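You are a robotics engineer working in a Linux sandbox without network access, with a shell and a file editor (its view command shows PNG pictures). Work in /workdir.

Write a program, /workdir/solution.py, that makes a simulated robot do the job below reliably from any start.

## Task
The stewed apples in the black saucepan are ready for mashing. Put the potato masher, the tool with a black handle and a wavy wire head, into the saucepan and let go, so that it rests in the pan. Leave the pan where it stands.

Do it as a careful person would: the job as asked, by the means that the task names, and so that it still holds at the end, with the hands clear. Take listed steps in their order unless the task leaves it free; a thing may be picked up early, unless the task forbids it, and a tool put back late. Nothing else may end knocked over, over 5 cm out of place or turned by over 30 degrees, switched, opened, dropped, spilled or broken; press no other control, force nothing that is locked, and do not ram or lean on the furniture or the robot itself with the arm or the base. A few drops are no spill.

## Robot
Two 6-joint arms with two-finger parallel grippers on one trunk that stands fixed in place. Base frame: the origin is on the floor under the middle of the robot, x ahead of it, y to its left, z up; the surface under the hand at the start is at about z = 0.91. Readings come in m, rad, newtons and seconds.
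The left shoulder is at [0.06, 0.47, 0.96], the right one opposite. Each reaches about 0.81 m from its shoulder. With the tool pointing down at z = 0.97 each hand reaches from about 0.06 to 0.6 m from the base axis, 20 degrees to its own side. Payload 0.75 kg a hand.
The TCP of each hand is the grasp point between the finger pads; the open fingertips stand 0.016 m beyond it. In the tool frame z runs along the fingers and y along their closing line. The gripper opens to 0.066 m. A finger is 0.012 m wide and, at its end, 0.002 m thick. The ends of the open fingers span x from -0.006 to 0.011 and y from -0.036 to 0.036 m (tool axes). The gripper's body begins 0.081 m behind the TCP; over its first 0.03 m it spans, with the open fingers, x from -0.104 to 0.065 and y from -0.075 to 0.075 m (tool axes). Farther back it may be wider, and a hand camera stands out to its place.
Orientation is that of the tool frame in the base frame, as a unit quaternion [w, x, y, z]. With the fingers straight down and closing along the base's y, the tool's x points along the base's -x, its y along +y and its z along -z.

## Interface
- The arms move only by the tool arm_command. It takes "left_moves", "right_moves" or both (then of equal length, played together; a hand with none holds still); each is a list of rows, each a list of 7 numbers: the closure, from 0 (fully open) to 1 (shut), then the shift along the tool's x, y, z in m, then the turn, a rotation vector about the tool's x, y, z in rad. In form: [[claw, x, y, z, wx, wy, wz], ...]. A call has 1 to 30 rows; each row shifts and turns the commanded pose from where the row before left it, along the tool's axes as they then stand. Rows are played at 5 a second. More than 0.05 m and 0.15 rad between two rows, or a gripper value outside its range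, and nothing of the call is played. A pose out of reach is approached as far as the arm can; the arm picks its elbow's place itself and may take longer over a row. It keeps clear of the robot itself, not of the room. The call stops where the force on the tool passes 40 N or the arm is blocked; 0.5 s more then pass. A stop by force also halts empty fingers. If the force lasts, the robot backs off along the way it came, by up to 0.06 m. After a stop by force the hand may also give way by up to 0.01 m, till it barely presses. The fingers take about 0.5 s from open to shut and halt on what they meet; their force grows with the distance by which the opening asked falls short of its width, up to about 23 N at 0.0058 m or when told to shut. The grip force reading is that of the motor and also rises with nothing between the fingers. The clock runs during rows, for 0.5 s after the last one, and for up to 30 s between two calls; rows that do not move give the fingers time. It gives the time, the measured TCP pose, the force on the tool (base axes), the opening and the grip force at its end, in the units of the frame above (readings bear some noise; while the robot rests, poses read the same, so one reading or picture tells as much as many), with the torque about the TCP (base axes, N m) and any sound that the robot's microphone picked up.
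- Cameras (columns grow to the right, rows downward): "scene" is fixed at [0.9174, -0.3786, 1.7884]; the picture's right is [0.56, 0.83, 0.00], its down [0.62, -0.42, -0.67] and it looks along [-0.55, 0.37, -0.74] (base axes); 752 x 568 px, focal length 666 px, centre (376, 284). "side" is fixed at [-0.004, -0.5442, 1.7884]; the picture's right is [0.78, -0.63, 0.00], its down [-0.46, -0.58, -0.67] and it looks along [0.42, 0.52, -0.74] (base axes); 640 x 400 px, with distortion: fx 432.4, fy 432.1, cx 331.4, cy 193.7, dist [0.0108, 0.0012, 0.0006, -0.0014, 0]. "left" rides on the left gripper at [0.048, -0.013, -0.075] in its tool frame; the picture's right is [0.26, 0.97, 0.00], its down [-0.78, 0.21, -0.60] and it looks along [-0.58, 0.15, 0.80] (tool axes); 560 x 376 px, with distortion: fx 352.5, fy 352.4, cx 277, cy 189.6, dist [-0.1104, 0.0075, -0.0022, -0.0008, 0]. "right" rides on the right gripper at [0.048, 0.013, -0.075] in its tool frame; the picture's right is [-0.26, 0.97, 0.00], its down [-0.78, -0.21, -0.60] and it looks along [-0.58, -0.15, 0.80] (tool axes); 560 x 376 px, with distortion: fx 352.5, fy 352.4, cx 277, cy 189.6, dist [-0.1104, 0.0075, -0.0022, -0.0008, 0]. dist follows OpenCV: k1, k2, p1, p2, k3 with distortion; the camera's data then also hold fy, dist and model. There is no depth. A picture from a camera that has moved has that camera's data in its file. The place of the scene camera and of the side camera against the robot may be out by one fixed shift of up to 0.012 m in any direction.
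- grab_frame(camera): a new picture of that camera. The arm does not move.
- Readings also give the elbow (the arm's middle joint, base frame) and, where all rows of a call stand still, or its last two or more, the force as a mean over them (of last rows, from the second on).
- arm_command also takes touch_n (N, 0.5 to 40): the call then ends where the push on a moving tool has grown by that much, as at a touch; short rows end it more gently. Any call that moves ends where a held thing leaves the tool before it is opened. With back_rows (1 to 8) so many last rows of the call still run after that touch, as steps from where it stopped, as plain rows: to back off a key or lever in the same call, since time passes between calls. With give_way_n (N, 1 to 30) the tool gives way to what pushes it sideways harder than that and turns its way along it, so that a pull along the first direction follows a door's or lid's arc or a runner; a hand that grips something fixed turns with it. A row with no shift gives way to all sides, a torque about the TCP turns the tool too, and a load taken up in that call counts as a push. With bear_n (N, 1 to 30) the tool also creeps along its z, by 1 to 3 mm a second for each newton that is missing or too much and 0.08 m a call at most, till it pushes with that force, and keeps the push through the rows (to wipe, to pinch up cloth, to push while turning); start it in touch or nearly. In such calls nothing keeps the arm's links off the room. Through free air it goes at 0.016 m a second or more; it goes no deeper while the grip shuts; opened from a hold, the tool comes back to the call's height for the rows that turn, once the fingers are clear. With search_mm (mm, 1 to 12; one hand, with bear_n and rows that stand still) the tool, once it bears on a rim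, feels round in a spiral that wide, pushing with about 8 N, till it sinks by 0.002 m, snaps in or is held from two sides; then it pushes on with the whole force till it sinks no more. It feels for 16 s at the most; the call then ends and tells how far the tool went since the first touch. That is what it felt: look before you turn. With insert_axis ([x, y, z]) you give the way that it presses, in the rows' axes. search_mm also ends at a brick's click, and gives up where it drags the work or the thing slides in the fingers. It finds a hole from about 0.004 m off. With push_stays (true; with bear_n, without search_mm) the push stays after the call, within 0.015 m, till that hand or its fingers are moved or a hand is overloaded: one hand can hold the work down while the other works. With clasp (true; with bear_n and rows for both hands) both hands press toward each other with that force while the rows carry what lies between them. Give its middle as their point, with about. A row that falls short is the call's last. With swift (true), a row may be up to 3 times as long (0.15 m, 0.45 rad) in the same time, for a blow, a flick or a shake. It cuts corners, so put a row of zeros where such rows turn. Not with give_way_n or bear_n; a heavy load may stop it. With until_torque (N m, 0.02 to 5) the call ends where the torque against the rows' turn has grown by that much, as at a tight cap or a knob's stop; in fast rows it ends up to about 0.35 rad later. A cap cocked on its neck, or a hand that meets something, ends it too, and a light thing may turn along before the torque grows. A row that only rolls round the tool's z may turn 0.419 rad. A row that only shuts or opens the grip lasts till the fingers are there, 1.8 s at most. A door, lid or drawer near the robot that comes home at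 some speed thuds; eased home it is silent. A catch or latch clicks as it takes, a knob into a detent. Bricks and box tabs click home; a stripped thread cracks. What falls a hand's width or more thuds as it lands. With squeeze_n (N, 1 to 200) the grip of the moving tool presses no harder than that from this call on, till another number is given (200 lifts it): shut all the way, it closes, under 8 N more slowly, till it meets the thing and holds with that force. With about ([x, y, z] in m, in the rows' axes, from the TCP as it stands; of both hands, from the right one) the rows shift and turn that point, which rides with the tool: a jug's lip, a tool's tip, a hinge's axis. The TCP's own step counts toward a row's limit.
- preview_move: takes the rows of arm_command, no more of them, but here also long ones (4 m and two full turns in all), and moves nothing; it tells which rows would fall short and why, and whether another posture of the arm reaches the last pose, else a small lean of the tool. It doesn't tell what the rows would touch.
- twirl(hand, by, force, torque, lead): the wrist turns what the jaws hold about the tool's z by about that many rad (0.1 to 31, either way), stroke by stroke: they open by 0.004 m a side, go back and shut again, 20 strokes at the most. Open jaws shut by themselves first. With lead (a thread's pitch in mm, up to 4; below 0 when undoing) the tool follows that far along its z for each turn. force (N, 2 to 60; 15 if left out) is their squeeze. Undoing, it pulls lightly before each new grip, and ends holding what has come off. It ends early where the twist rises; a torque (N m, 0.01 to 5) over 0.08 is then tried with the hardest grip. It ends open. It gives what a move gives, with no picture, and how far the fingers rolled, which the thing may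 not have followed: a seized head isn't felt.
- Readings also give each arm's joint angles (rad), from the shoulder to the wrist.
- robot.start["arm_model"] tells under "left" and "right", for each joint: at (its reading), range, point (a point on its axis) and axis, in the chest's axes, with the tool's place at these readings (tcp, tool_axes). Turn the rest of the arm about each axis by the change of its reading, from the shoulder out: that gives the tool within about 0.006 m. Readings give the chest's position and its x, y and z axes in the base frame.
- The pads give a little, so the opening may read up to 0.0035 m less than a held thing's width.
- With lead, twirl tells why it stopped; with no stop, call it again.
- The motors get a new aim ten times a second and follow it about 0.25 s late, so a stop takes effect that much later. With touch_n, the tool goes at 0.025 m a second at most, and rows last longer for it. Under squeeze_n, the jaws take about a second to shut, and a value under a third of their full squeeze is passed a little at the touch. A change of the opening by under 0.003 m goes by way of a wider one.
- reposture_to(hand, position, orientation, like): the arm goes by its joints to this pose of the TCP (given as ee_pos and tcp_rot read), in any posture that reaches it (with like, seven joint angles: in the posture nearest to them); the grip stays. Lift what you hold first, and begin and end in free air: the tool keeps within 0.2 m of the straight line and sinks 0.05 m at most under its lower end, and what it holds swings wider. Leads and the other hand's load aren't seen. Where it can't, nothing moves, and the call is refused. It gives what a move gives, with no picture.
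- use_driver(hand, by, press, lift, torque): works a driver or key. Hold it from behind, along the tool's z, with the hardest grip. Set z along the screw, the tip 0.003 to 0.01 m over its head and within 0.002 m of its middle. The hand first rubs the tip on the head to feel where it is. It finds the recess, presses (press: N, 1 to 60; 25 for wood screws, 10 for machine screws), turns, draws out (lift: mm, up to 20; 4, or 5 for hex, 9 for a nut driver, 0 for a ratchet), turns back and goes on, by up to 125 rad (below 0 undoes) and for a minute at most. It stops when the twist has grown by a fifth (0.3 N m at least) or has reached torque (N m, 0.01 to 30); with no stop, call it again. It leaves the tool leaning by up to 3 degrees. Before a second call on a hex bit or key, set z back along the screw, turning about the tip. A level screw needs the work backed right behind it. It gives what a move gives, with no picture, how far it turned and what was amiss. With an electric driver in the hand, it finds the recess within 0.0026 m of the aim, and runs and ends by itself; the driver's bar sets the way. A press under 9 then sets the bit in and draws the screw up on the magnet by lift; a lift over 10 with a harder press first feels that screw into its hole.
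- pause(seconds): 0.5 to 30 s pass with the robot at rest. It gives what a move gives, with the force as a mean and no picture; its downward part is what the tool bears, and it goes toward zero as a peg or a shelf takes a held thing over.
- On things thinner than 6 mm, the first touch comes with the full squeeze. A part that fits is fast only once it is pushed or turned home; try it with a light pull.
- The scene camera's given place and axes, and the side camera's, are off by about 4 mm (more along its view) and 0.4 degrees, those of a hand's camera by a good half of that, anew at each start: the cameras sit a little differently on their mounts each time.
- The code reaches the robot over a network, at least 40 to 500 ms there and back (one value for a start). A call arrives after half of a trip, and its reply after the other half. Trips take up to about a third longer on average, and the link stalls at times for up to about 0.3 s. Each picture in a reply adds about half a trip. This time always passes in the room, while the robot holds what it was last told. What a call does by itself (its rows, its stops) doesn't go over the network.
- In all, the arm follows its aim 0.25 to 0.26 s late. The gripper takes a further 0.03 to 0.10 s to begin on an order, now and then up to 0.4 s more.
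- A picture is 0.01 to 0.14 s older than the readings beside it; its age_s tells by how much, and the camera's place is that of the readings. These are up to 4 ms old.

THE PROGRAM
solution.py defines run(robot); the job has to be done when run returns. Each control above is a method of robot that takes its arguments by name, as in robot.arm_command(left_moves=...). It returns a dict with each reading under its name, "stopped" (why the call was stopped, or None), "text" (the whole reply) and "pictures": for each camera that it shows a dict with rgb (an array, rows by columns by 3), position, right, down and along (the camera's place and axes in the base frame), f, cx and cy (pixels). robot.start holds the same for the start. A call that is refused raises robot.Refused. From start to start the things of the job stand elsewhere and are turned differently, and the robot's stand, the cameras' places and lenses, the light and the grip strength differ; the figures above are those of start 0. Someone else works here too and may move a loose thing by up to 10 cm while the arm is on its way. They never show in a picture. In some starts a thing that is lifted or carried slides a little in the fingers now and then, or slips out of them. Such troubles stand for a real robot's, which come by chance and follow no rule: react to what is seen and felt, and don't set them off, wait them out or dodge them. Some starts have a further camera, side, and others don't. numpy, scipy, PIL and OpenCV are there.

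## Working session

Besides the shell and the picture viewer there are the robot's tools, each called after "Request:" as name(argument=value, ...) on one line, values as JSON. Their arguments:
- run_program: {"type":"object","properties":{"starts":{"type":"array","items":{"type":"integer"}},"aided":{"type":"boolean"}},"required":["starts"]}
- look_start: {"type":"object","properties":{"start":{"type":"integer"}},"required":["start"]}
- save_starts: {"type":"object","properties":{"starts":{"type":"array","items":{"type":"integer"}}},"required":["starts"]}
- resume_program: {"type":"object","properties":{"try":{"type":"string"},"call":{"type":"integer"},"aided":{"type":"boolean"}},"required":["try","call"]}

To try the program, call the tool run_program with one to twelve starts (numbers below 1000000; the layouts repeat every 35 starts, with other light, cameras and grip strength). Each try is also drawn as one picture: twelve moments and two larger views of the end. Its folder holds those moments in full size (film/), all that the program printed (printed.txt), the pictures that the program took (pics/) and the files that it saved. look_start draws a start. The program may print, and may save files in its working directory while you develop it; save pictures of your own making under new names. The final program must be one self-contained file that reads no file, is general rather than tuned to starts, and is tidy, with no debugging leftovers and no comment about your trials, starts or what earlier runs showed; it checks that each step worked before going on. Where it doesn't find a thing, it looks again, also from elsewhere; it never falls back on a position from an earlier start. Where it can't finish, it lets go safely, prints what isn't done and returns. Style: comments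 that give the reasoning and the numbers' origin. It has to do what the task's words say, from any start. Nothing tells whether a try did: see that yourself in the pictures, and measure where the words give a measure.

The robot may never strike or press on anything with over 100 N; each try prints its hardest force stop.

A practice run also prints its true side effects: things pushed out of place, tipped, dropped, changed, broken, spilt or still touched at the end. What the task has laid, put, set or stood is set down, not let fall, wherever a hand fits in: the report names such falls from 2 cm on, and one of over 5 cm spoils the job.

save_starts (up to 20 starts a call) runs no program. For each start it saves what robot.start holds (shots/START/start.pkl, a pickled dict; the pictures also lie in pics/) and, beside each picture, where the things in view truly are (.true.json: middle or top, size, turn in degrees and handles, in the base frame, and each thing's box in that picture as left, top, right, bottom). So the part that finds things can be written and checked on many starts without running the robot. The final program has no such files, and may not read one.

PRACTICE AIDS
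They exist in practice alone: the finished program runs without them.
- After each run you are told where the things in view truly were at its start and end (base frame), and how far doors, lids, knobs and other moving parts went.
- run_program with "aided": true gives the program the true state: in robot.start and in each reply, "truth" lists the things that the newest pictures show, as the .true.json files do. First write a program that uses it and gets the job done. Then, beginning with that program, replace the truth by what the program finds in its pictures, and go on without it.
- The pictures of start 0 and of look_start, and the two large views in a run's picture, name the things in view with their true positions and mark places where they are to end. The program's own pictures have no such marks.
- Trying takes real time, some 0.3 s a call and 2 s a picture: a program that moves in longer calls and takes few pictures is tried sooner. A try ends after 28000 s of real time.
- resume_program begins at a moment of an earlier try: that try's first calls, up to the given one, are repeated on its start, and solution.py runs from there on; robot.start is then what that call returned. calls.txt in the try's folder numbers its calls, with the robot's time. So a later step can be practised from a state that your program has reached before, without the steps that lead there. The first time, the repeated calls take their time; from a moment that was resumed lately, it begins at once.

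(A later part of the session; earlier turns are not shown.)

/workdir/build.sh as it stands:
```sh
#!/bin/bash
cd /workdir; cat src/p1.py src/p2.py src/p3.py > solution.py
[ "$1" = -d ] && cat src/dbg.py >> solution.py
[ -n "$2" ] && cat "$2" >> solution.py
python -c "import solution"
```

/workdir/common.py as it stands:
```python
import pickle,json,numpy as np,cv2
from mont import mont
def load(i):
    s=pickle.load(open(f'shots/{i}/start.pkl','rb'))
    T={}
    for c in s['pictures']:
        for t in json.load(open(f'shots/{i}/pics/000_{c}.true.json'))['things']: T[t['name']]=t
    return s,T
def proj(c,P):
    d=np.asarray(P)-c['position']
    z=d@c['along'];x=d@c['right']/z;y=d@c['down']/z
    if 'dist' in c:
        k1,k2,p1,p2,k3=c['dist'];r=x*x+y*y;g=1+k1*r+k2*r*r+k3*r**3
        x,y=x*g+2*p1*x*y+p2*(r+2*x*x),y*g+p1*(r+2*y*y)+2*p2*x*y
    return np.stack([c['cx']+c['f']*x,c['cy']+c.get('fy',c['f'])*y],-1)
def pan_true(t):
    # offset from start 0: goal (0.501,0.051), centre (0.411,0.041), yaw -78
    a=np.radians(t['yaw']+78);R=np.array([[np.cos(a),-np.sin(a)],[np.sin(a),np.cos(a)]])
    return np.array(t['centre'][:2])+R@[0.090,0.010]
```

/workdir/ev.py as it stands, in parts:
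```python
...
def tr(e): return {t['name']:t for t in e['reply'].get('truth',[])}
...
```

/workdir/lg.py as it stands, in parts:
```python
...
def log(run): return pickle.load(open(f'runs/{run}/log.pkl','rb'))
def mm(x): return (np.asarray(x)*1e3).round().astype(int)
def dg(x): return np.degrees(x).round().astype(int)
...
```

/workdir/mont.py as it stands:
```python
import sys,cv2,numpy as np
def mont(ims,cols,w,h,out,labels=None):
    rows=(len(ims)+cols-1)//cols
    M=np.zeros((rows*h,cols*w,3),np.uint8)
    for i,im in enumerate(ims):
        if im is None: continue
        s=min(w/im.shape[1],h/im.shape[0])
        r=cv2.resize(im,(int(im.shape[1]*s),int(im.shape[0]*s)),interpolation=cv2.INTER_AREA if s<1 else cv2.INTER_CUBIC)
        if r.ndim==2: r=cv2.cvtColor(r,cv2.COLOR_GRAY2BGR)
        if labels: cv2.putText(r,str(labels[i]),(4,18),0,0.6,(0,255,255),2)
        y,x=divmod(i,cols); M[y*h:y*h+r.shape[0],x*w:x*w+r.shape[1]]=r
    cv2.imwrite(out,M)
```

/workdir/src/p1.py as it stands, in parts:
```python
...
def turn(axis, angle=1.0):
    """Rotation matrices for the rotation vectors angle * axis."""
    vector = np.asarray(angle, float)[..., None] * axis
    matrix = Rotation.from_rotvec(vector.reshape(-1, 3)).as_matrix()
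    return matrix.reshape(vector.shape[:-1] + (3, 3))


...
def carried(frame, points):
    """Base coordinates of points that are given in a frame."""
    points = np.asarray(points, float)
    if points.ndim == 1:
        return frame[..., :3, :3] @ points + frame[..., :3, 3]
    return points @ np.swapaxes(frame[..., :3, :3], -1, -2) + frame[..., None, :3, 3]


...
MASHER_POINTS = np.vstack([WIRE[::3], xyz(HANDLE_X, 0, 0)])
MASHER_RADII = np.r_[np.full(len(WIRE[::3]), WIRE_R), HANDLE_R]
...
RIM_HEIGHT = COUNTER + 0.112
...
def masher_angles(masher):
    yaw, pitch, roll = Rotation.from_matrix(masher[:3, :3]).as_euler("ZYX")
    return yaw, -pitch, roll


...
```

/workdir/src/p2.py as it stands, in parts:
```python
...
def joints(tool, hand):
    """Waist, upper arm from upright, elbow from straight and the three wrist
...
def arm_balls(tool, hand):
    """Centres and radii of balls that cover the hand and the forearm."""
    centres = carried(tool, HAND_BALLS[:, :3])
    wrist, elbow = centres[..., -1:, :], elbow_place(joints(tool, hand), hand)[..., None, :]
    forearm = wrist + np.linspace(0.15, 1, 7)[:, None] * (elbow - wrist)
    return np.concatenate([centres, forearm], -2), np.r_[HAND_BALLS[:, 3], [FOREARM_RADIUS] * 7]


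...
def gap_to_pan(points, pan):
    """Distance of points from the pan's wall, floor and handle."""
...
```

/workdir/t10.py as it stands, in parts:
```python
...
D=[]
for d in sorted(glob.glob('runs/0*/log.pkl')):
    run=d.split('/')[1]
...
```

View /workdir/runs/015_start18/film.png

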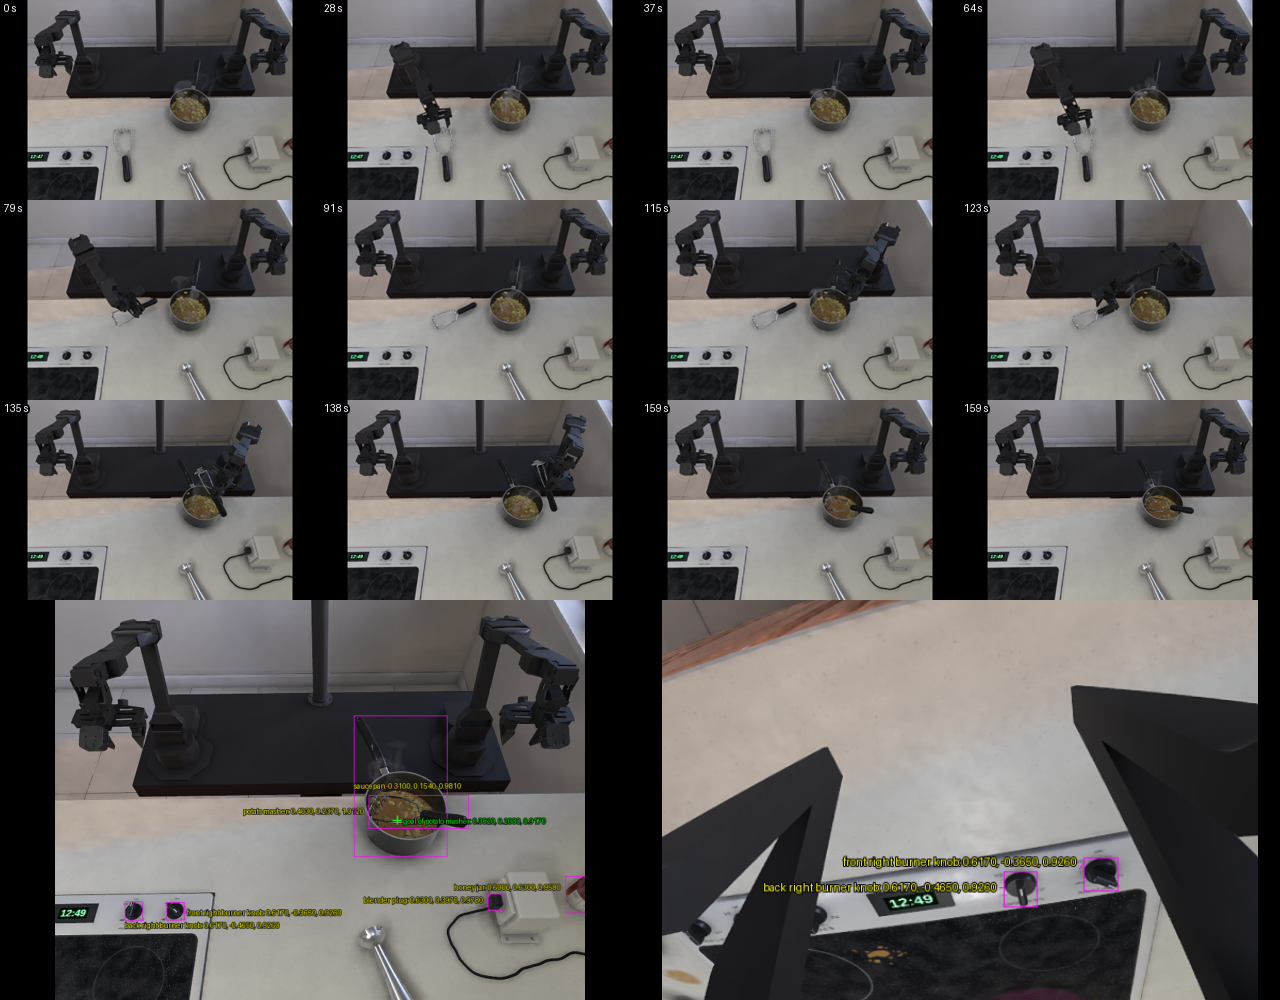

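```bash
cd /workdir; export OMP_NUM_THREADS=1; cat > pm.py <<'E'
# when did the pan move?  pm.py RUN
from ev import *
for run in sys.argv[1:]:
  L=log(run);last=None;print('==',run)
  for e in L:
    if 'reply' in e:
        T=tr(e)
        if 'saucepan' in T:
            s=T['saucepan'];v=np.r_[pan_true(s),s.get('yaw_deg',s.get('turn_deg',0))] if 0 else np.r_[pan_true(s),[x for k,x in s.items() if 'deg' in k or k in('turn','yaw')][0]]
            if last is None or abs(v-last).max()>0.0009: print(e['n'],e['kind'],e['where'],'t %.0f'%e['reply']['clock'],v)
            last=v
    if e['kind']=='locate' and e['out'][0]: P=e['out'][0]['pan'];print('   locate pan',P[:3,3],dg(np.arctan2(P[1,0],P[0,0])))
    if e['kind']=='pan_has_moved': print('   moved?',e['out'])
E
python pm.py 015_start18 015_start23 015_start14; python lg.py -p -f 015_start18 | sed -n 1,200p | cut -c1-210; cat runs/015_start18/calls.txt | sed -n 30,48p | cut -c1-150
```

```text
== 015_start18
0 start  t 0 [  0.399   0.143 -82.   ]
   locate pan [0.401 0.144 1.023] 166
   locate pan [0.401 0.144 1.023] 166
   locate pan [0.401 0.144 1.023] 166
   moved? False
39 arm_command step/put_in/travel/follow/track/play t 134 [  0.382   0.209 -47.   ]
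   moved? True
   moved? False
   locate pan [0.384 0.21  1.023] -159
== 015_start23
0 start  t 0 [   0.494    0.12  -160.   ]
   locate pan [0.5   0.121 1.024] 88
   locate pan [0.5   0.122 1.024] 88
   moved? False
   moved? False
42 arm_command step/put_in/settle/follow/track/play t 116 [   0.501    0.118 -161.   ]
   locate pan [0.507 0.119 1.023] 87
== 015_start14
0 start  t 0 [   0.501    0.04  -107.   ]
   locate pan [0.498 0.05  1.023] 141
   moved? False
   moved? False
24 arm_command step/put_in/settle/follow/track/play t 69 [   0.501    0.042 -106.   ]
   locate pan [0.498 0.049 1.023] 141
== 015_start18
3 step/take/hover/travel r [ 526 -197 1028] err [-3 -3 -1] [-1  0  0] lag [ -1   4  -8   9 -11  -1] F [-20. -12.  -7.] w 66 
    4 step/take/hover/sight_masher/fit_masher match 0.62 [ 656 -180  928] d [ 2 -6  1] [ 9 -4  2]
5 step/take/close_on r [ 657 -179  960] err [-1  3  1] [0 0 0] lag [ -2  10 -17   3   4   3] F [-9. -5.  2.] w 66 
    6 step/take/close_on/sight_masher/fit_masher match 0.18 [ 654 -179  929] d [-2  1  0] [10 -3  1]
7 recover/travel r [ 301 -470 1158] err [-3  1  5] [ 0 -1  0] lag [ -5 -11   1   1   6  -2] F [11.  1.  8.] w 66 
10 step/take/hover/travel r [ 526 -197 1028] err [ 2 -1 -2] [-1  0  0] lag [  0  -3   1   8 -12  -2] F [-20. -12.  -7.] w 66 
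    11 step/take/hover/sight_masher/fit_masher match 0.61 [ 652 -180  930] d [-2 -6  3] [ 9 -3  4]
12 step/take/close_on r [ 653 -180  962] err [0 0 2] [1 0 0] lag [ 1  4 -7  3 -4 -4] F [-21. -11.  -3.] w 66 
    13 step/take/close_on/sight_masher/fit_masher match 0.19 [ 652 -179  928] d [ 1  2 -1] [ 9 -3  4]
14 step/take/close_on/settle r [ 652 -179  930] err [0 0 0] [0 0 0] lag [ 1  3 -4  3 -9  1] F [-24. -14.   0.] w 48 
16 step/take/lift r [ 653 -177  970] err [  1   0 -25] [-1  2  0] lag [  1 -52   4   1 -13  -1] F [23. 12. -3.] w 26 
    17 step/take/sight_held/fit_masher match 0.47 [ 655 -178  948] d [ 1 -1  4] [ 9 -2  2]
18 step/park/travel r [ 375 -101  967] err [ 3 -2  1] [-1  0  0] lag [ 4  0 13 17 -2 -8] F [2. 0. 4.] w 24 
    19 step/park/sight_held/fit_masher match 0.45 [377 -98 968] d [-1  3 -3] [120  -9  -3]
20 step/park r [ 376 -104  950] err [0 0 0] [0 0 0] lag [ -7   2  11  21   3 -14] F [1. 2. 2.] w 24 
21 step/park/settle r [ 375 -104  936] err [ 0 -2 -1] [0 0 0] lag [-5  5  0 10  2 -6] F [-4. -2.  3.] w 24 
23 step/park/let_go r [ 391 -130  964] err [-2 -1  5] [0 0 0] lag [ -4 -35 -11   6   5  -1] F [ 0.  1. -9.] w 40 
24 recover/travel r [ 301 -470 1158] err [-5  2  1] [ 1 -1  0] lag [ -2 -12  -5  -5  12   3] F [11. -0.  7.] w 66 
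27 step/measure_pan/travel l [ 413  217 1127] err [-1  2 -4] [1 0 0] lag [  3   3 -17 -14   2   7] F [-15.  11. -11.] w 66 
    30 step/measure_pan/sight_pan match 0.79 [ 404  143 1021] d [ 3 -1 -2] [166  -1  -1]
31 step/take/hover/travel l [ 327  -22 1033] err [4 2 0] [0 0 0] lag [  0  -1 -12 -11  -3   1] F [-12.  23. -10.] w 66 
    32 step/take/hover/sight_masher/fit_masher match 0.67 [ 381 -117  930] d [  3 -10  -2] [121  -4  -2]
33 step/take/close_on l [ 381 -117  962] err [ 0  2 -4] [1 0 0] lag [ -2  -1 -23 -10   0  -5] F [-12.  23.  -3.] w 66 
    34 step/take/close_on/sight_masher/fit_masher match 0.56 [ 376 -116  932] d [-4  1  2] [121  -4  -1]
35 step/take/close_on/settle l [ 376 -116  934] err [ 1  0 -1] [0 0 0] lag [ -3  -4   6 -17  -7   8] F [ 3. -7.  7.] w 48 
37 step/take/lift l [ 377 -116  973] err [ -1  -2 -12] [1 0 0] lag [ -1 -51 -19 -15  -4   5] F [ -1.   3. -10.] w 25 
    38 step/take/sight_held/fit_masher match 0.45 [ 374 -115  962] d [-2  3  2] [121  -7   1]
39 step/put_in/travel l [ 432  239 1150] err [-3 -3  1] [0 0 0] lag [  8   5  -5 -13  11   6] F [-2.  0.  0.] w 26 
    40 step/put_in/sight_held/fit_masher match 0.12 [ 435  246 1157] d [5 6 2] [ 63  27 -14]
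43 step/put_in/travel l [ 405  298 1149] err [-4  2 14] [-1 -2  0] lag [  3 -25   6  -8 -10   5] F [15. -8. 12.] w 26 
    44 step/put_in/sight_held/fit_masher match 0.12 [ 406  310 1168] d [1 1 0] [ 65  27 -18]
47 step/put_in l [ 434  282 1052] err [5 0 7] [ 0 -2  1] lag [ -4  10  -2 -12   0   5] F [-15.   9.  -4.] w 26 
    48 step/put_in/sight_held/fit_masher match 0.16 [ 446  290 1061] d [ 0 -1 -3] [58 26 -3]
49 step/put_in/settle l [ 423  264 1037] err [ 0 -3  2] [ 0  0 -1] lag [ 1  6 18 -2 -6  1] F [14. -6. 21.] w 26 
    50 step/put_in/sight_held/fit_masher match 0.37 [ 434  277 1033] d [ 5  7 -8] [56 29 -9]
    50 step/put_in/sight_pan match 0.83 [ 385  209 1019] d [-2  0 -2] [166  -1  -2]
51 step/put_in/settle l [ 410  244 1034] err [ 2  7 -1] [1 0 0] lag [ -9   7  -4 -20   4  -6] F [-11.   9.  -5.] w 26 
52 step/put_in/settle l [ 410  244 1034] err [ 1  3 -1] [1 0 0] lag [-14   5  -5 -29  -9  -6] F [-13.  12.  -5.] w 26 
    53 step/put_in/sight_held/fit_masher match 0.33 [ 420  263 1024] d [-1 -1 -1] [57 29 -3]
    53 step/put_in/sight_pan match 0.73 [ 384  210 1020] d [-1  2  1] [166  -1  -2]
55 step/put_in/let_go l [ 421  255 1071] err [-2 -3 -1] [-1  1  0] lag [  3   3  -9 -10   5  -2] F [-19.   8. -12.] w 40 
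56 step/put_in l [ 398  264 1138] err [ 0  0 -1] [0 0 0] lag [  4 -27 -10  -9   4   1] F [ -2.   0. -10.] w 66 
    57 step/put_in/sight_resting/sight_pan match 0.80 [ 386  209 1021] d [ 3 -2  1] [166  -1  -2]
    57 step/put_in/sight_resting/resting_masher/best_mashers/fit_masher match 0.28 [ 424  264 1020] d [ 2  1 -3] [57 27  3]
    57 step/put_in/sight_resting/resting_masher/best_mashers/fit_masher match 0.12 [ 419  264 1023] d [-1 -1  0] [68 24 29]
    57 step/put_in/sight_resting/resting_masher/best_mashers/fit_masher match 0.10 [ 423  265 1024] d [2 1 1] [ 48  23 -59]
    57 step/put_in/sight_resting/resting_masher/best_mashers/fit_masher match 0.09 [ 421  264 1022] d [-1  1 -1] [57 23 58]
    57 step/put_in/sight_resting/resting_masher/best_mashers/fit_masher match 0.17 [ 423  268 1024] d [3 3 1] [ 63  25 -13]
58 recover/travel l [ 301  470 1158] err [-3 -2  1] [-1  0  0] lag [  5 -15  11  -2   3  -1] F [13. -1.  8.] w 66 
30 115.9 s grab_frame
31 120.8 s arm_command
32 120.8 s grab_frame
33 123.5 s arm_command
34 123.5 s grab_frame
35 125.3 s arm_command
36 127.1 s arm_command
37 128.7 s arm_command
38 128.7 s grab_frame
39 134.2 s arm_command
40 134.2 s grab_frame
41 134.6 s grab_frame
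42 134.8 s grab_frame
43 137.3 s arm_command
44 137.3 s grab_frame
45 137.7 s grab_frame
46 137.8 s grab_frame
47 140.8 s arm_command
48 140.8 s grab_frame
```

```bash
cd /workdir; export OMP_NUM_THREADS=1; cat > t13.py <<'E'
from ev import *
run,nn=sys.argv[1],int(sys.argv[2])
L=log(run);n=0
for e in L:
    if 'n' in e:n=e['n']
    if e['kind']=='locate': S=e['out'][0]
    if e['kind']=='arm_command' and n==nn: print(e['reply']['text'][:600]); print(list(e['reply']['pictures']))
    if e['kind']=='follow' and n==nn:
        A=e['args'][0];tools=np.array([A['tool']]+list(e['args'][1]));h=A['hand']
        for t in tools:
            c,r=arm_balls(t,h)
            s=''
            if A['held'] is not None:
                p=carried(t@A['held'],MASHER_POINTS);g=gap_to_pan(p,S['pan'])-MASHER_RADII;s=f'masher gap {mm(g.min())} at {mm(MASHER_POINTS[g.argmin()])} {mm(p[g.argmin()])}'
            print(mm(t[:3,3]),joints(t,h).round(2),'arm gap',mm((gap_to_pan(c,S['pan'])-r).min()),s)
E
python t13.py 015_start18 39; ls runs/015_start18 runs/015_start18/film; cat sh.py; python sh.py 015_18:38,40,44,48
```

```text
clock: 134.2
left_ee_pos: [0.4293, 0.2369, 1.1515]
left_tcp_rot: [0.127, 0.882, 0.454, 0.022]
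left_ft_force: [-2.0, 0.4, 0.3]
left_torque: [-0.13, -0.43, 0.14]
left_gripper_width: 0.0264
left_grip_force: 32.7
left_joint angles: [0.517, 0.159, 0.0, 1.079, 0.101, 1.667, -1.655]
left_elbow: [0.1518, 0.4179, 1.2469]
right_ee_pos: [0.2927, -0.4691, 1.1597]
right_tcp_rot: [0.003, 0.001, 1.0, 0.003]
right_ft_force: [3.1, -1.2, 0.6]
right_torque: [0.03, -0.03, 0.04]
right_gripper_width: 0.066
right_grip_force: 0.1
right_joint angles: [0.0, -0.368, 0.0, 1.606, 0.005, 1.897, 0.002]
right_elbow: [0.0079,
[]
[ 376 -118  960] [-1.09  0.95  0.68  0.04  0.88 -0.06] arm gap 52 masher gap 84 at [239   0   0] [333 -46 952]
[ 375 -117 1005] [-1.09  0.88  0.68  0.04  0.88 -0.06] arm gap 60 masher gap 84 at [239   0   0] [332 -45 991]
[ 386  -96 1046] [-1.06  0.81  0.69  0.03  0.92  0.03] arm gap 61 masher gap 58 at [239   0   0] [ 346  -23 1030]
[ 396  -77 1057] [-1.03  0.77  0.7   0.02  0.96  0.12] arm gap 59 masher gap 38 at [239   0   0] [ 360   -2 1043]
[ 406  -58 1068] [-1.    0.74  0.71  0.02  1.    0.21] arm gap 65 masher gap 26 at [239   0   0] [ 373   19 1057]
[ 414  -39 1079] [-0.96  0.71  0.72  0.01  1.04  0.3 ] arm gap 73 masher gap 30 at [239   0   0] [ 385   40 1070]
[ 422  -19 1090] [-0.93  0.67  0.73  0.    1.09  0.39] arm gap 86 masher gap 44 at [223   0   0] [ 400   46 1085]
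[ 428    1 1100] [-0.9   0.64  0.74 -0.01  1.13  0.48] arm gap 102 masher gap 59 at [207   0   0] [ 413   52 1099]
[ 435   19 1096] [-0.87  0.63  0.75 -0.01  1.17  0.57] arm gap 108 masher gap 59 at [183   0   0] [ 428   46 1098]
[ 441   36 1092] [-0.84  0.63  0.76 -0.02  1.21  0.66] arm gap 108 masher gap 55 at [167   0   0] [ 438   48 1094]
[ 444   56 1102] [-0.81  0.59  0.77 -0.03  1.25  0.75] arm gap 123 masher gap 64 at [151   0   0] [ 444   53 1103]
[ 446   77 1112] [-0.78  0.56  0.78 -0.04  1.3   0.84] arm gap 138 masher gap 72 at [102  34   0] [ 417   23 1096]
[ 450   94 1107] [-0.75  0.56  0.79 -0.04  1.34  0.93] arm gap 137 masher gap 60 at [87 37  0] [ 415   29 1085]
[ 450  114 1117] [-0.72  0.52  0.8  -0.05  1.38  1.02] arm gap 143 masher gap 60 at [58 44  0] [ 404   23 1084]
[ 449  134 1126] [-0.69  0.49  0.81 -0.06  1.42  1.11] arm gap 150 masher gap 57 at [  0  33 -23] [ 412   -6 1059]
[ 447  153 1136] [-0.66  0.46  0.82 -0.07  1.47  1.2 ] arm gap 159 masher gap 43 at [  0  33 -23] [ 402   19 1063]
[ 444  173 1145] [-0.63  0.43  0.83 -0.07  1.51  1.29] arm gap 169 masher gap 41 at [  0  33 -23] [ 392   43 1068]
[ 439  192 1154] [-0.6   0.39  0.84 -0.08  1.55  1.38] arm gap 181 masher gap 51 at [  0  33 -23] [ 380   68 1073]
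[ 434  211 1163] [-0.57  0.36  0.85 -0.09  1.59  1.47] arm gap 193 masher gap 64 at [  0  33 -23] [ 368   92 1079]
[ 433  225 1157] [-0.54  0.36  0.86 -0.1   1.63  1.56] arm gap 192 masher gap 63 at [  0  33 -23] [ 358  115 1070]
[ 432  239 1150] [-0.51  0.36  0.87 -0.1   1.68  1.65] arm gap 191 masher gap 57 at [  0  33 -23] [ 348  138 1061]
[ 432  239 1150] [-0.51  0.36  0.87 -0.1   1.68  1.65] arm gap 191 masher gap 57 at [  0  33 -23] [ 348  138 1061]
runs/015_start18:
calls.txt
film
film.png
log.pkl
pics
printed.txt
solution.py

runs/015_start18/film:
00_0s.png
01_28s.png
02_37s.png
03_64s.png
04_79s.png
05_91s.png
06_115s.png
07_123s.png
08_135s.png
09_138s.png
10_159s.png
11_159s.png
# sh.py RUN:n,n ... : pictures of these calls with all fits that follow them
from lg import *
ims=[];labs=[]
for a in sys.argv[1:]:
    if a[0]=='-':continue
    run,_,ns=a.partition(':');ns=[int(x) for x in ns.split(',')];run=run.replace('_','_start') if 'start' not in run else run;on=False
    for e in log(run):
        if 'n' in e:
            on=e['n'] in ns and e['kind']=='grab_frame'
            if on: c=e['reply']['pictures'][e['args']['camera']];ims.append(draw(c));labs.append(f"{run[9:]}:{e['n']}")
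        if on and e['kind']=='fit' and 'sight' in e['where']:
            T,m=e['out'];pan='sight_pan' in e['where'];labs[-1]+=' %.2f'%m
            if '-n' not in sys.argv: draw(c,None if pan else T,T if pan else None,(0,255,0) if pan else (0,0,255),ims[-1])
k=min(4,len(ims));mont(ims,k,450,302,'v/z.png',labs)
```

View /workdir/v/z.png

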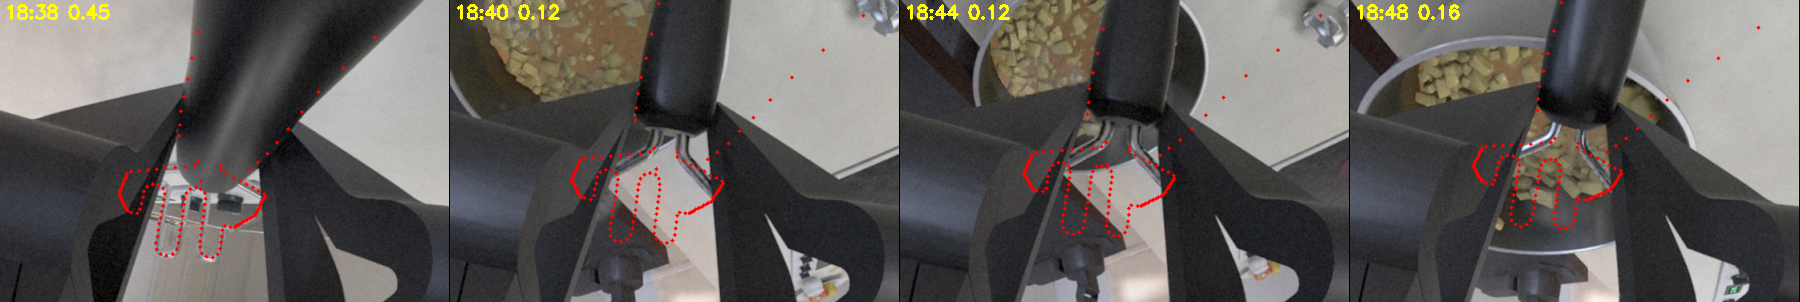

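```bash
cd /workdir; export OMP_NUM_THREADS=1; python - <<'E'
from lg import *
L=log('015_start18')
for e in L:
    if e['kind']=='arm_command' and e['n']==39: rows=e['args']['left_moves']
open('exp1.py','w').write(f'''
ROWS={rows!r}
def run(robot):
    def show(tag):
        r=robot.grab_frame(camera="scene")
        print(tag,r["clock"] if "clock" in r else "",[(t["name"],t["centre"],{{k:v for k,v in t.items() if "deg" in k or "turn" in k}}) for t in r["truth"] if t["name"] in("saucepan","potato masher")])
        robot.grab_frame(camera="left")
    for a,b in((0,4),(4,6),(6,8),(8,10),(10,14),(14,99)):
        r=robot.arm_command(left_moves=ROWS[a:b]);print(r["left_ee_pos"],r["left_gripper_width"]);show(b)
''')
print(len(rows));print(np.round(rows,3)[:10])
E
./build.sh -n exp1.py
```

```text
23
[[ 1.    -0.004  0.    -0.013  0.    -0.009 -0.   ]
 [ 1.    -0.023 -0.    -0.024  0.002 -0.058 -0.001]
 [ 1.     0.001  0.01  -0.014 -0.009  0.017  0.031]
 [ 1.    -0.009  0.01  -0.02  -0.008 -0.012  0.031]
 [ 1.     0.002  0.018 -0.015 -0.013  0.021  0.064]
 [ 1.     0.004  0.018 -0.016 -0.011  0.022  0.063]
 [ 1.     0.006  0.016 -0.016 -0.008  0.022  0.063]
 [ 1.     0.008  0.015 -0.016 -0.006  0.023  0.063]
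 [ 1.     0.01   0.014 -0.016 -0.003  0.022  0.064]
 [ 1.     0.016  0.01  -0.002  0.012  0.043  0.063]]
```

Request:
resume_program(try="runs/015_start18", call=38, aided=true)

```text
start 18: the program ran to its end; ended at 138 s after 18 calls; force stops 0; side effects: masher is still touched; picture: runs/016_start18/film.png
truly, at the start (base frame, m): potato masher middle [0.619, -0.183, 0.939], turned -80.0 degrees; saucepan middle [0.309, 0.139, 0.981], turned -82.0 degrees; lid middle [0.6, 0.63, 1.002], turned 90.0 degrees; blender plug middle [0.63, 0.397, 0.978], turned 0.0 degrees; back right burner knob middle [0.617, -0.465, 0.926], turned to 0.0 degrees (shut 0.0, open 245.0); honey jar middle [0.6, 0.63, 0.958], turned 90.0 degrees; front right burner knob middle [0.617, -0.365, 0.926], turned to 230.0 degrees (shut 0.0, open 245.0)
truly, at the end (base frame, m): potato masher middle [0.426, 0.235, 1.152], turned -28.0 degrees; saucepan middle [0.302, 0.155, 0.981], turned -56.0 degrees; blender plug middle [0.63, 0.397, 0.978], turned 0.0 degrees; blender rotor middle [0.693, 0.104, 0.942], turned to 0.0 degrees (shut 0.0, open 360.0); back right burner knob middle [0.617, -0.465, 0.926], turned to 0.0 degrees (shut 0.0, open 245.0); front right burner knob middle [0.617, -0.365, 0.926], turned to 230.0 degrees (shut 0.0, open 245.0)
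truly, parts that move: back right burner knob turns from 0 (shut) to 245 (open) degrees: 0 at the start, 0 to 0 on the way, 0 at the end; front right burner knob turns from 0 (shut) to 245 (open) degrees: 230 at the start, 230 to 230 on the way, 230 at the end; blender rotor turns from 0 (shut) to 360 (open) degrees: 0 at the start, 0 to 0 on the way, 0 at the end
[0.3823, -0.0951, 1.0466] 0.026
4  [('potato masher', [0.386, -0.098, 1.048], {}), ('saucepan', [0.309, 0.139, 0.981], {})]
[0.4024, -0.0588, 1.0707] 0.026
6  [('potato masher', [0.405, -0.062, 1.072], {}), ('saucepan', [0.309, 0.139, 0.981], {})]
[0.4179, -0.021, 1.0916] 0.026
8  [('potato masher', [0.42, -0.025, 1.092], {}), ('saucepan', [0.309, 0.139, 0.981], {})]
[0.4294, 0.0138, 1.0997] 0.026
10  [('potato masher', [0.43, 0.014, 1.1], {}), ('saucepan', [0.309, 0.139, 0.981], {})]
[0.4472, 0.0893, 1.1139] 0.026
14  [('potato masher', [0.446, 0.089, 1.113], {}), ('saucepan', [0.303, 0.153, 0.981], {})]
[0.429, 0.236, 1.152] 0.026
99  [('potato masher', [0.426, 0.235, 1.152], {}), ('saucepan', [0.302, 0.155, 0.981], {})]
```

```bash
cd /workdir; export OMP_NUM_THREADS=1; ls runs/016_start18/pics | grep png; python - <<'E'
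from common import *
import glob
fs=sorted(glob.glob('runs/016_start18/pics/*scene.png'))[-6:];gs=sorted(glob.glob('runs/016_start18/pics/*left.png'))[-6:]
ims=[(255*(cv2.imread(f)[60:400,240:700]/255.)**.7).astype(np.uint8) for f in fs]+[(255*(cv2.imread(f)/255.)**.7).astype(np.uint8) for f in gs]
mont(ims,6,330,240,'v/z.png',[f[-14:] for f in fs+gs])
E
```

```text
048_left.png
051_scene.png
052_left.png
054_scene.png
055_left.png
057_scene.png
058_left.png
060_scene.png
061_left.png
063_scene.png
064_left.png
066_scene.png
067_left.png
```

View /workdir/v/z.png

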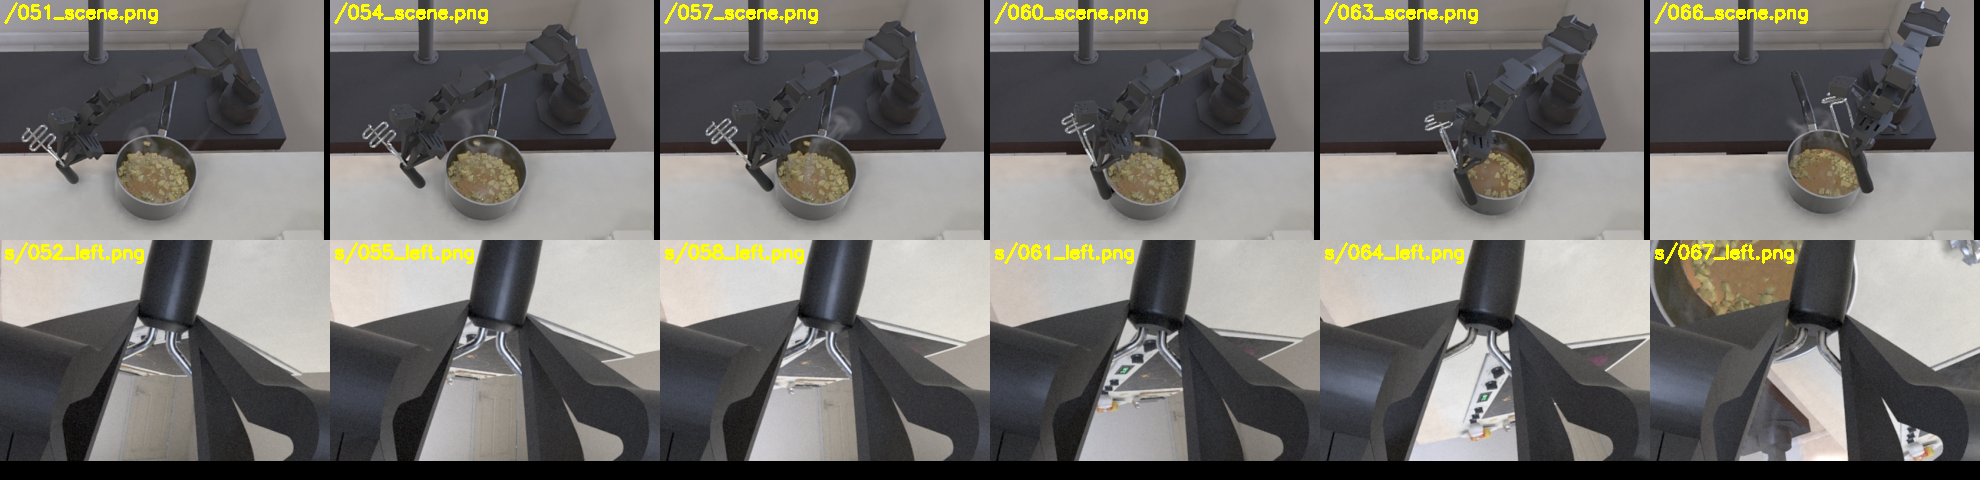

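```bash
cd /workdir; export OMP_NUM_THREADS=1; python lg.py -f 015_start14:put_in,measure,held 015_start16:put_in,measure 015_start23:put_in,measure | grep -v resting| cut -c1-150; python sh.py 015_18:6 015_14:6,23,25 015_16:25,42,44,48 015_23:39,41,43
```

```text
== 015_start14
    6 step/measure_pan/sight_pan match 0.75 [ 499   45 1027] d [ 1 -4  4] [141  -1   0]
    14 step/take/sight_held/fit_masher match 0.61 [ 355 -312  965] d [-1 -1  3] [-147  -10    3]
    16 step/put_in/sight_held/fit_masher match 0.48 [ 517  -60 1163] d [ 1  0 -1] [-73  24  47]
    20 step/put_in/sight_held/fit_masher match 0.51 [ 530  -46 1069] d [-1  2 -1] [-69  26  40]
    23 step/put_in/sight_held/fit_masher match 0.46 [ 524  -20 1048] d [-1  4 -2] [-69  26  40]
    23 step/put_in/sight_pan match 0.61 [ 500   41 1026] d [ 1 -4 -1] [141   0   0]
    25 step/put_in/sight_held/fit_masher match 0.42 [ 523  -12 1037] d [ 1  2 -2] [-70  26  43]
    25 step/put_in/sight_pan match 0.51 [ 499   38 1027] d [ 0 -4  1] [141   0   0]
== 015_start16
    25 step/measure_pan/sight_pan match 0.80 [ 447  116 1018] d [-14  -1  -7] [110   0   4]
    36 step/put_in/sight_held/fit_masher match 0.55 [ 326  162 1173] d [-1  1  4] [166  12  15]
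    40 step/put_in/sight_held/fit_masher match 0.45 [ 350  138 1056] d [ 0  0 -1] [169  27   1]
    44 step/put_in/sight_held/fit_masher match 0.45 [ 371  131 1048] d [-1  0  2] [168  26   6]
    44 step/put_in/sight_pan match 0.13 [ 447  110 1018] d [ 0 -6  1] [110   0   4]
    48 step/put_in/sight_held/fit_masher match 0.44 [ 393  129 1024] d [ 4 -1 -3] [169  32   2]
    48 step/put_in/sight_pan match 0.31 [ 446  113 1020] d [-1 -3  2] [110   1   4]
== 015_start23
    24 step/measure_pan/sight_pan match 0.84 [ 492  123 1021] d [-7  2 -4] [88  1  0]
    35 step/put_in/sight_held/fit_masher match 0.57 [ 377  196 1162] d [-1  0  1] [148  10   3]
    39 step/put_in/sight_held/fit_masher match 0.46 [ 405  176 1060] d [-1  1  0] [149  24   0]
    41 step/put_in/sight_held/fit_masher match 0.48 [ 426  164 1037] d [ 0 -1  0] [149  24   4]
    41 step/put_in/sight_pan match 0.69 [ 501  126 1019] d [ 8  3 -1] [88  1  1]
    43 step/put_in/sight_held/fit_masher match 0.50 [ 449  157 1025] d [ 2 -1 -2] [148  22  -4]
    43 step/put_in/sight_pan match 0.83 [ 499  121 1020] d [-1 -6  0] [88  0  0]
```

View /workdir/v/z.png

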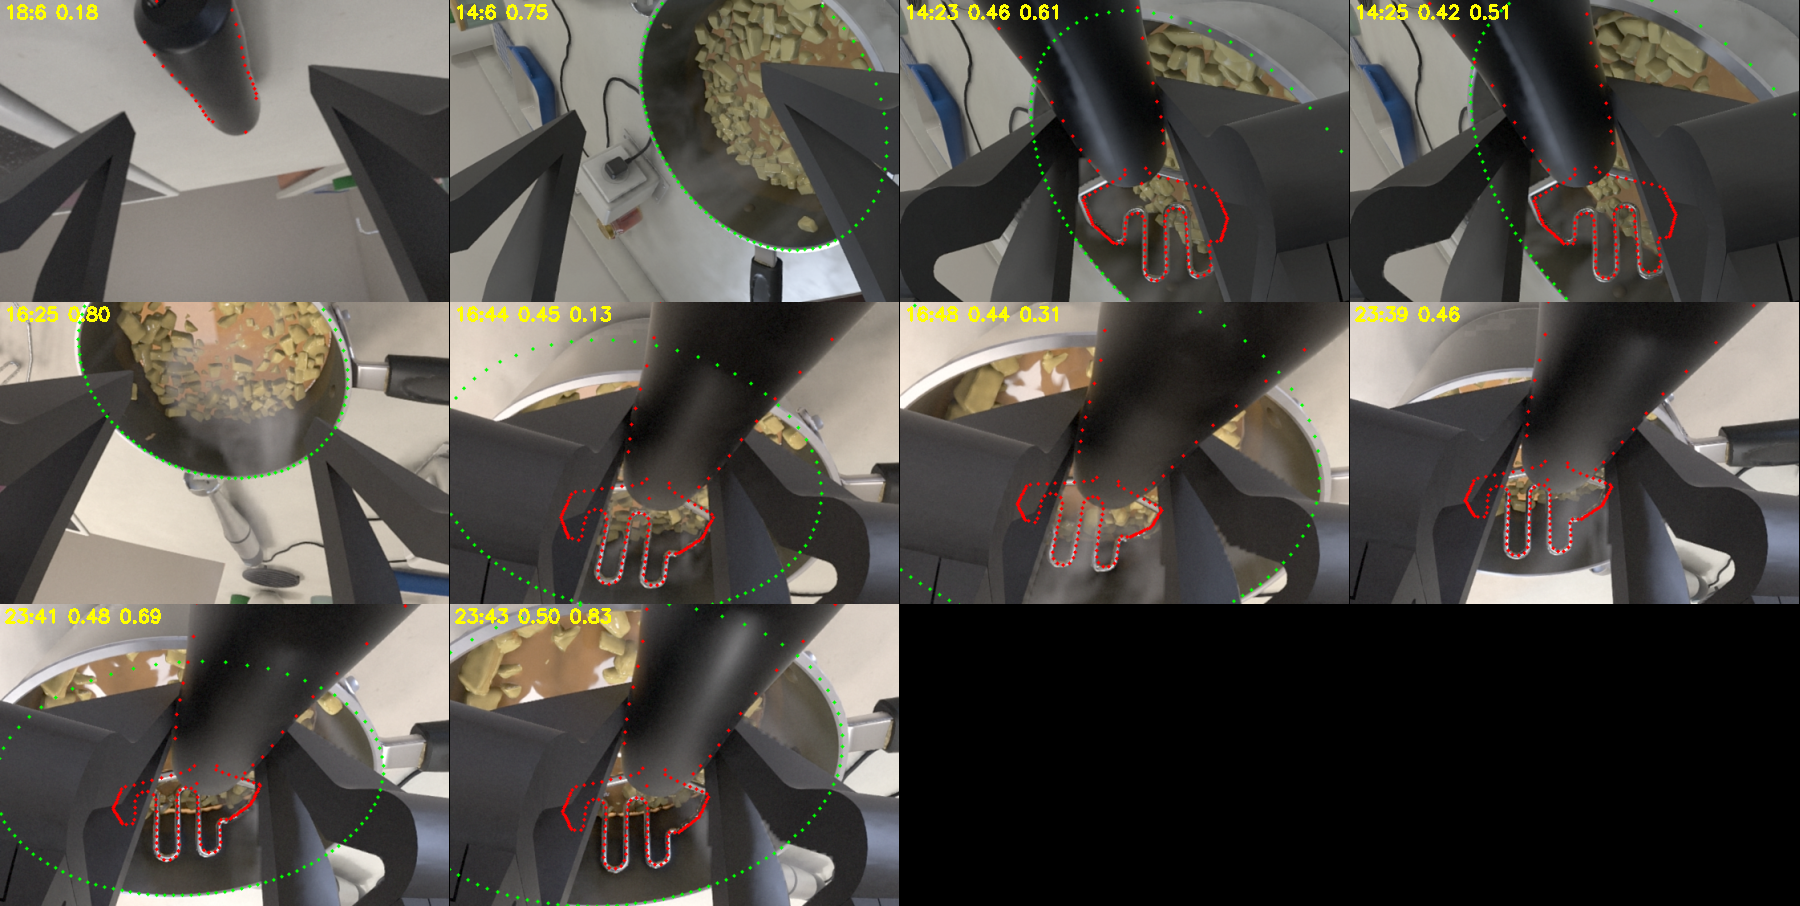

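```bash
cd /workdir; export OMP_NUM_THREADS=1; cat t8.py; cat common.py | head -40; ls runs | tr '\n' ' '; python - <<'E'
from ev import *
L=log('015_start14')
print(L[0]['reply']['truth'][0])
E
```

```text
from ev import *
def job(run):
    L=log(run);T={};out=[];I=[];P=None
    for e in L:
        k=e['kind'];w=e['where'].replace('step/','')
        if k=='follow':A=e['after']
        if k=='grab_frame': T.update(tr(e));pic=e['reply']['pictures'][e['args']['camera']];n=e['n']
        if k=='fit' and 'sight_held' in w: M=e['out'][0]
        if k=='fit' and 'sight_pan' in w and n<62:
            v=View(pic,A['tool'],A['opening']);g=e['args'][1]
            if 'put_in' in w: v.hide(np.vstack([p+.002*o for p,o in (handle_outline(M,v.origin,k) for k in(-1,1))]));g=P
            P,ps=fit(lambda p,l:rim_match(v,p,l),g,e['args'][2],e['args'][3])
            if 'put_in' in w:
                c=carried(M,[.125,0,.0065]);m=T['potato masher'];tp=pan_true(T['saucepan'])
                out.append(f"{run} {n} {ps:.2f} d {mm(P[:3,3]-g[:3,3])} prior {mm(norm(carried(inv(g),c)[:2]))} est {mm(norm(carried(inv(P),c)[:2]))} true {mm(norm(m['centre'][:2]-tp))} z {mm(carried(inv(P),c)[2])} {mm(m['centre'][2]-RIM_HEIGHT)} errM {mm(c-m['centre'])} errP {mm(P[:3,3]-[*tp,RIM_HEIGHT])} {dg(P[:2,2])}")
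                I.append(draw(pic,None,P,(0,255,0)))
    return out,I
if __name__=='__main__':
    from multiprocessing import Pool
    R=Pool(2).map(job,[d.split('/')[1] for a in sys.argv[1:] for d in sorted(glob.glob(f'runs/{a}*/log.pkl'))])
    for o,_ in R:
        for x in o:print(x)
    I=[i for _,I in R for i in I];mont(I,4,450,302,'v/z.png',list(range(len(I))))
import pickle,json,numpy as np,cv2
from mont import mont
def load(i):
    s=pickle.load(open(f'shots/{i}/start.pkl','rb'))
    T={}
    for c in s['pictures']:
        for t in json.load(open(f'shots/{i}/pics/000_{c}.true.json'))['things']: T[t['name']]=t
    return s,T
def proj(c,P):
    d=np.asarray(P)-c['position']
    z=d@c['along'];x=d@c['right']/z;y=d@c['down']/z
    if 'dist' in c:
        k1,k2,p1,p2,k3=c['dist'];r=x*x+y*y;g=1+k1*r+k2*r*r+k3*r**3
        x,y=x*g+2*p1*x*y+p2*(r+2*x*x),y*g+p1*(r+2*y*y)+2*p2*x*y
    return np.stack([c['cx']+c['f']*x,c['cy']+c.get('fy',c['f'])*y],-1)
def pan_true(t):
    # offset from start 0: goal (0.501,0.051), centre (0.411,0.041), yaw -78
    a=np.radians(t['yaw']+78);R=np.array([[np.cos(a),-np.sin(a)],[np.sin(a),np.cos(a)]])
    return np.array(t['centre'][:2])+R@[0.090,0.010]
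003_start0 004_start0 005_start0 006_start105 006_start140 006_start175 006_start210 006_start35 006_start70 007_start0 007_start11 007_start13 007_start22 008_start10 008_start11 008_start12 008_start13 008_start19 008_start2 008_start26 008_start3 009_start0 009_start1 009_start24 009_start5 009_start6 009_start9 010_start24 011_start13 012_start24 013_start10 013_start17 013_start19 013_start24 013_start30 013_start32 013_start5 013_start8 014_start10 014_start32 014_start5 014_start7 015_start14 015_start15 015_start16 015_start18 015_start20 015_start21 015_start23 015_start4 016_start18 {'name': 'potato masher', 'centre': [0.384, -0.294, 0.939], 'size': [0.092, 0.255, 0.065], 'yaw': 124.0, 'tilt': 1, 'foot_top_z': [0.905, 0.974]}
```

```bash
cd /workdir; export OMP_NUM_THREADS=1; cat > mkrim.py <<'E'
from ev import *
D=[]
for d in sorted(glob.glob('runs/0*/log.pkl')):
    run=d.split('/')[1]
    if run<'008': continue
    L=log(run);T={};P=None;pic=None
    for e in L:
        k=e['kind'];w=e['where'].replace('step/','')
        if k=='follow':A=e['after'];fw=w
        if k=='grab_frame': T.update(tr(e));pic=e['reply']['pictures'][e['args']['camera']];n=e['n']
        if k in('fit','fit_rim') and w.startswith('measure_pan') and 'moved' not in w: P=e['out'][0];MP=dict(pic=pic,tool=A['tool'],opening=A['opening'],guess=e['args'][1])
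        if k=='fit' and 'put_in/sight_held' in w and 'settle' in fw and 'saucepan' in T and P is not None and e['out'][1]>.3:
            M=e['out'][0];m=T['potato masher'];c=carried(M,[.125,0,.0065])
            dy=masher_angles(M)[0]-radians(m['yaw']+90)
            tp=c+turn(Z,dy)@(np.r_[pan_true(T['saucepan']),RIM_HEIGHT]-m['centre'])
            if norm(tp-P[:3,3])>.03: continue
            D.append(dict(run=run,n=n,pic=pic,tool=A['tool'],opening=A['opening'],M=M,prior=P,true=tp,hand=A['hand'],measure=MP))
            print(run,n,A['hand'],'prior err',mm(turn(-Z,masher_angles(M)[0])@(P[:3,3]-tp)),'dyaw',dg((dy+np.pi)%(2*np.pi)-np.pi),'tilt',m['tilt'],dg(masher_angles(M))[1:])
pickle.dump(D,open('rim.pkl','wb'))
E
python mkrim.py
```

```text
013_start10 41 right prior err [ 2 10  0] dyaw 12 tilt 38 [ 24 -29]
013_start10 43 right prior err [-2  6 -2] dyaw 12 tilt 39 [ 23 -29]
013_start17 22 right prior err [  7 -17  -1] dyaw -19 tilt 47 [30 41]
013_start17 24 right prior err [  8 -14  -1] dyaw -19 tilt 47 [31 38]
013_start19 24 right prior err [-4 16  0] dyaw 15 tilt 42 [ 26 -28]
013_start19 27 right prior err [-3 13  1] dyaw 15 tilt 42 [ 26 -26]
013_start24 58 right prior err [ 3 17  0] dyaw 14 tilt 40 [ 25 -26]
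013_start24 60 right prior err [ 5 12  0] dyaw 14 tilt 40 [ 26 -26]
013_start30 22 right prior err [  4 -17   4] dyaw -22 tilt 49 [29 46]
013_start30 25 right prior err [  3 -13   3] dyaw -26 tilt 54 [28 52]
013_start8 50 right prior err [ -1 -15   4] dyaw -24 tilt 47 [26 42]
013_start8 52 right prior err [  7 -11   7] dyaw -24 tilt 48 [26 44]
014_start10 40 right prior err [ 5 11  4] dyaw 12 tilt 38 [ 22 -30]
014_start10 42 right prior err [2 7 1] dyaw 11 tilt 38 [ 22 -29]
014_start32 57 right prior err [ -3 -13  -1] dyaw -13 tilt 39 [23 27]
014_start32 59 right prior err [ -1 -10   0] dyaw -13 tilt 41 [23 30]
014_start5 53 left prior err [ 4 18  8] dyaw 7 tilt 34 [ 23 -20]
014_start5 55 left prior err [ 5 15  9] dyaw 8 tilt 34 [ 23 -22]
014_start7 39 left prior err [ 3 10  1] dyaw 14 tilt 38 [ 22 -34]
014_start7 43 left prior err [8 8 0] dyaw 20 tilt 45 [ 27 -38]
015_start14 23 right prior err [  2 -13   4] dyaw -20 tilt 47 [26 40]
015_start14 25 right prior err [  5 -14   7] dyaw -21 tilt 47 [26 43]
015_start15 23 right prior err [ -9 -10   9] dyaw -11 tilt 38 [19 31]
015_start15 25 right prior err [-7 -8 10] dyaw -10 tilt 37 [19 30]
015_start16 44 left prior err [ 9 11 -7] dyaw 1 tilt 25 [26  6]
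015_start16 48 left prior err [12 12 -3] dyaw 3 tilt 31 [32  2]
015_start20 41 left prior err [0 6 0] dyaw 2 tilt 29 [23 -8]
015_start20 43 left prior err [-1  6  2] dyaw 2 tilt 29 [24 -6]
015_start21 22 right prior err [ 4 13  1] dyaw 17 tilt 47 [ 26 -44]
015_start21 24 right prior err [3 4 0] dyaw 15 tilt 44 [ 25 -42]
015_start23 41 left prior err [ 1  1 -3] dyaw 2 tilt 27 [24  4]
015_start23 43 left prior err [10  2  1] dyaw 3 tilt 24 [22 -4]
015_start4 43 left prior err [ 3 -3 -1] dyaw -4 tilt 28 [25 -1]
015_start4 45 left prior err [ 7 -2  1] dyaw -3 tilt 23 [20 -1]
```

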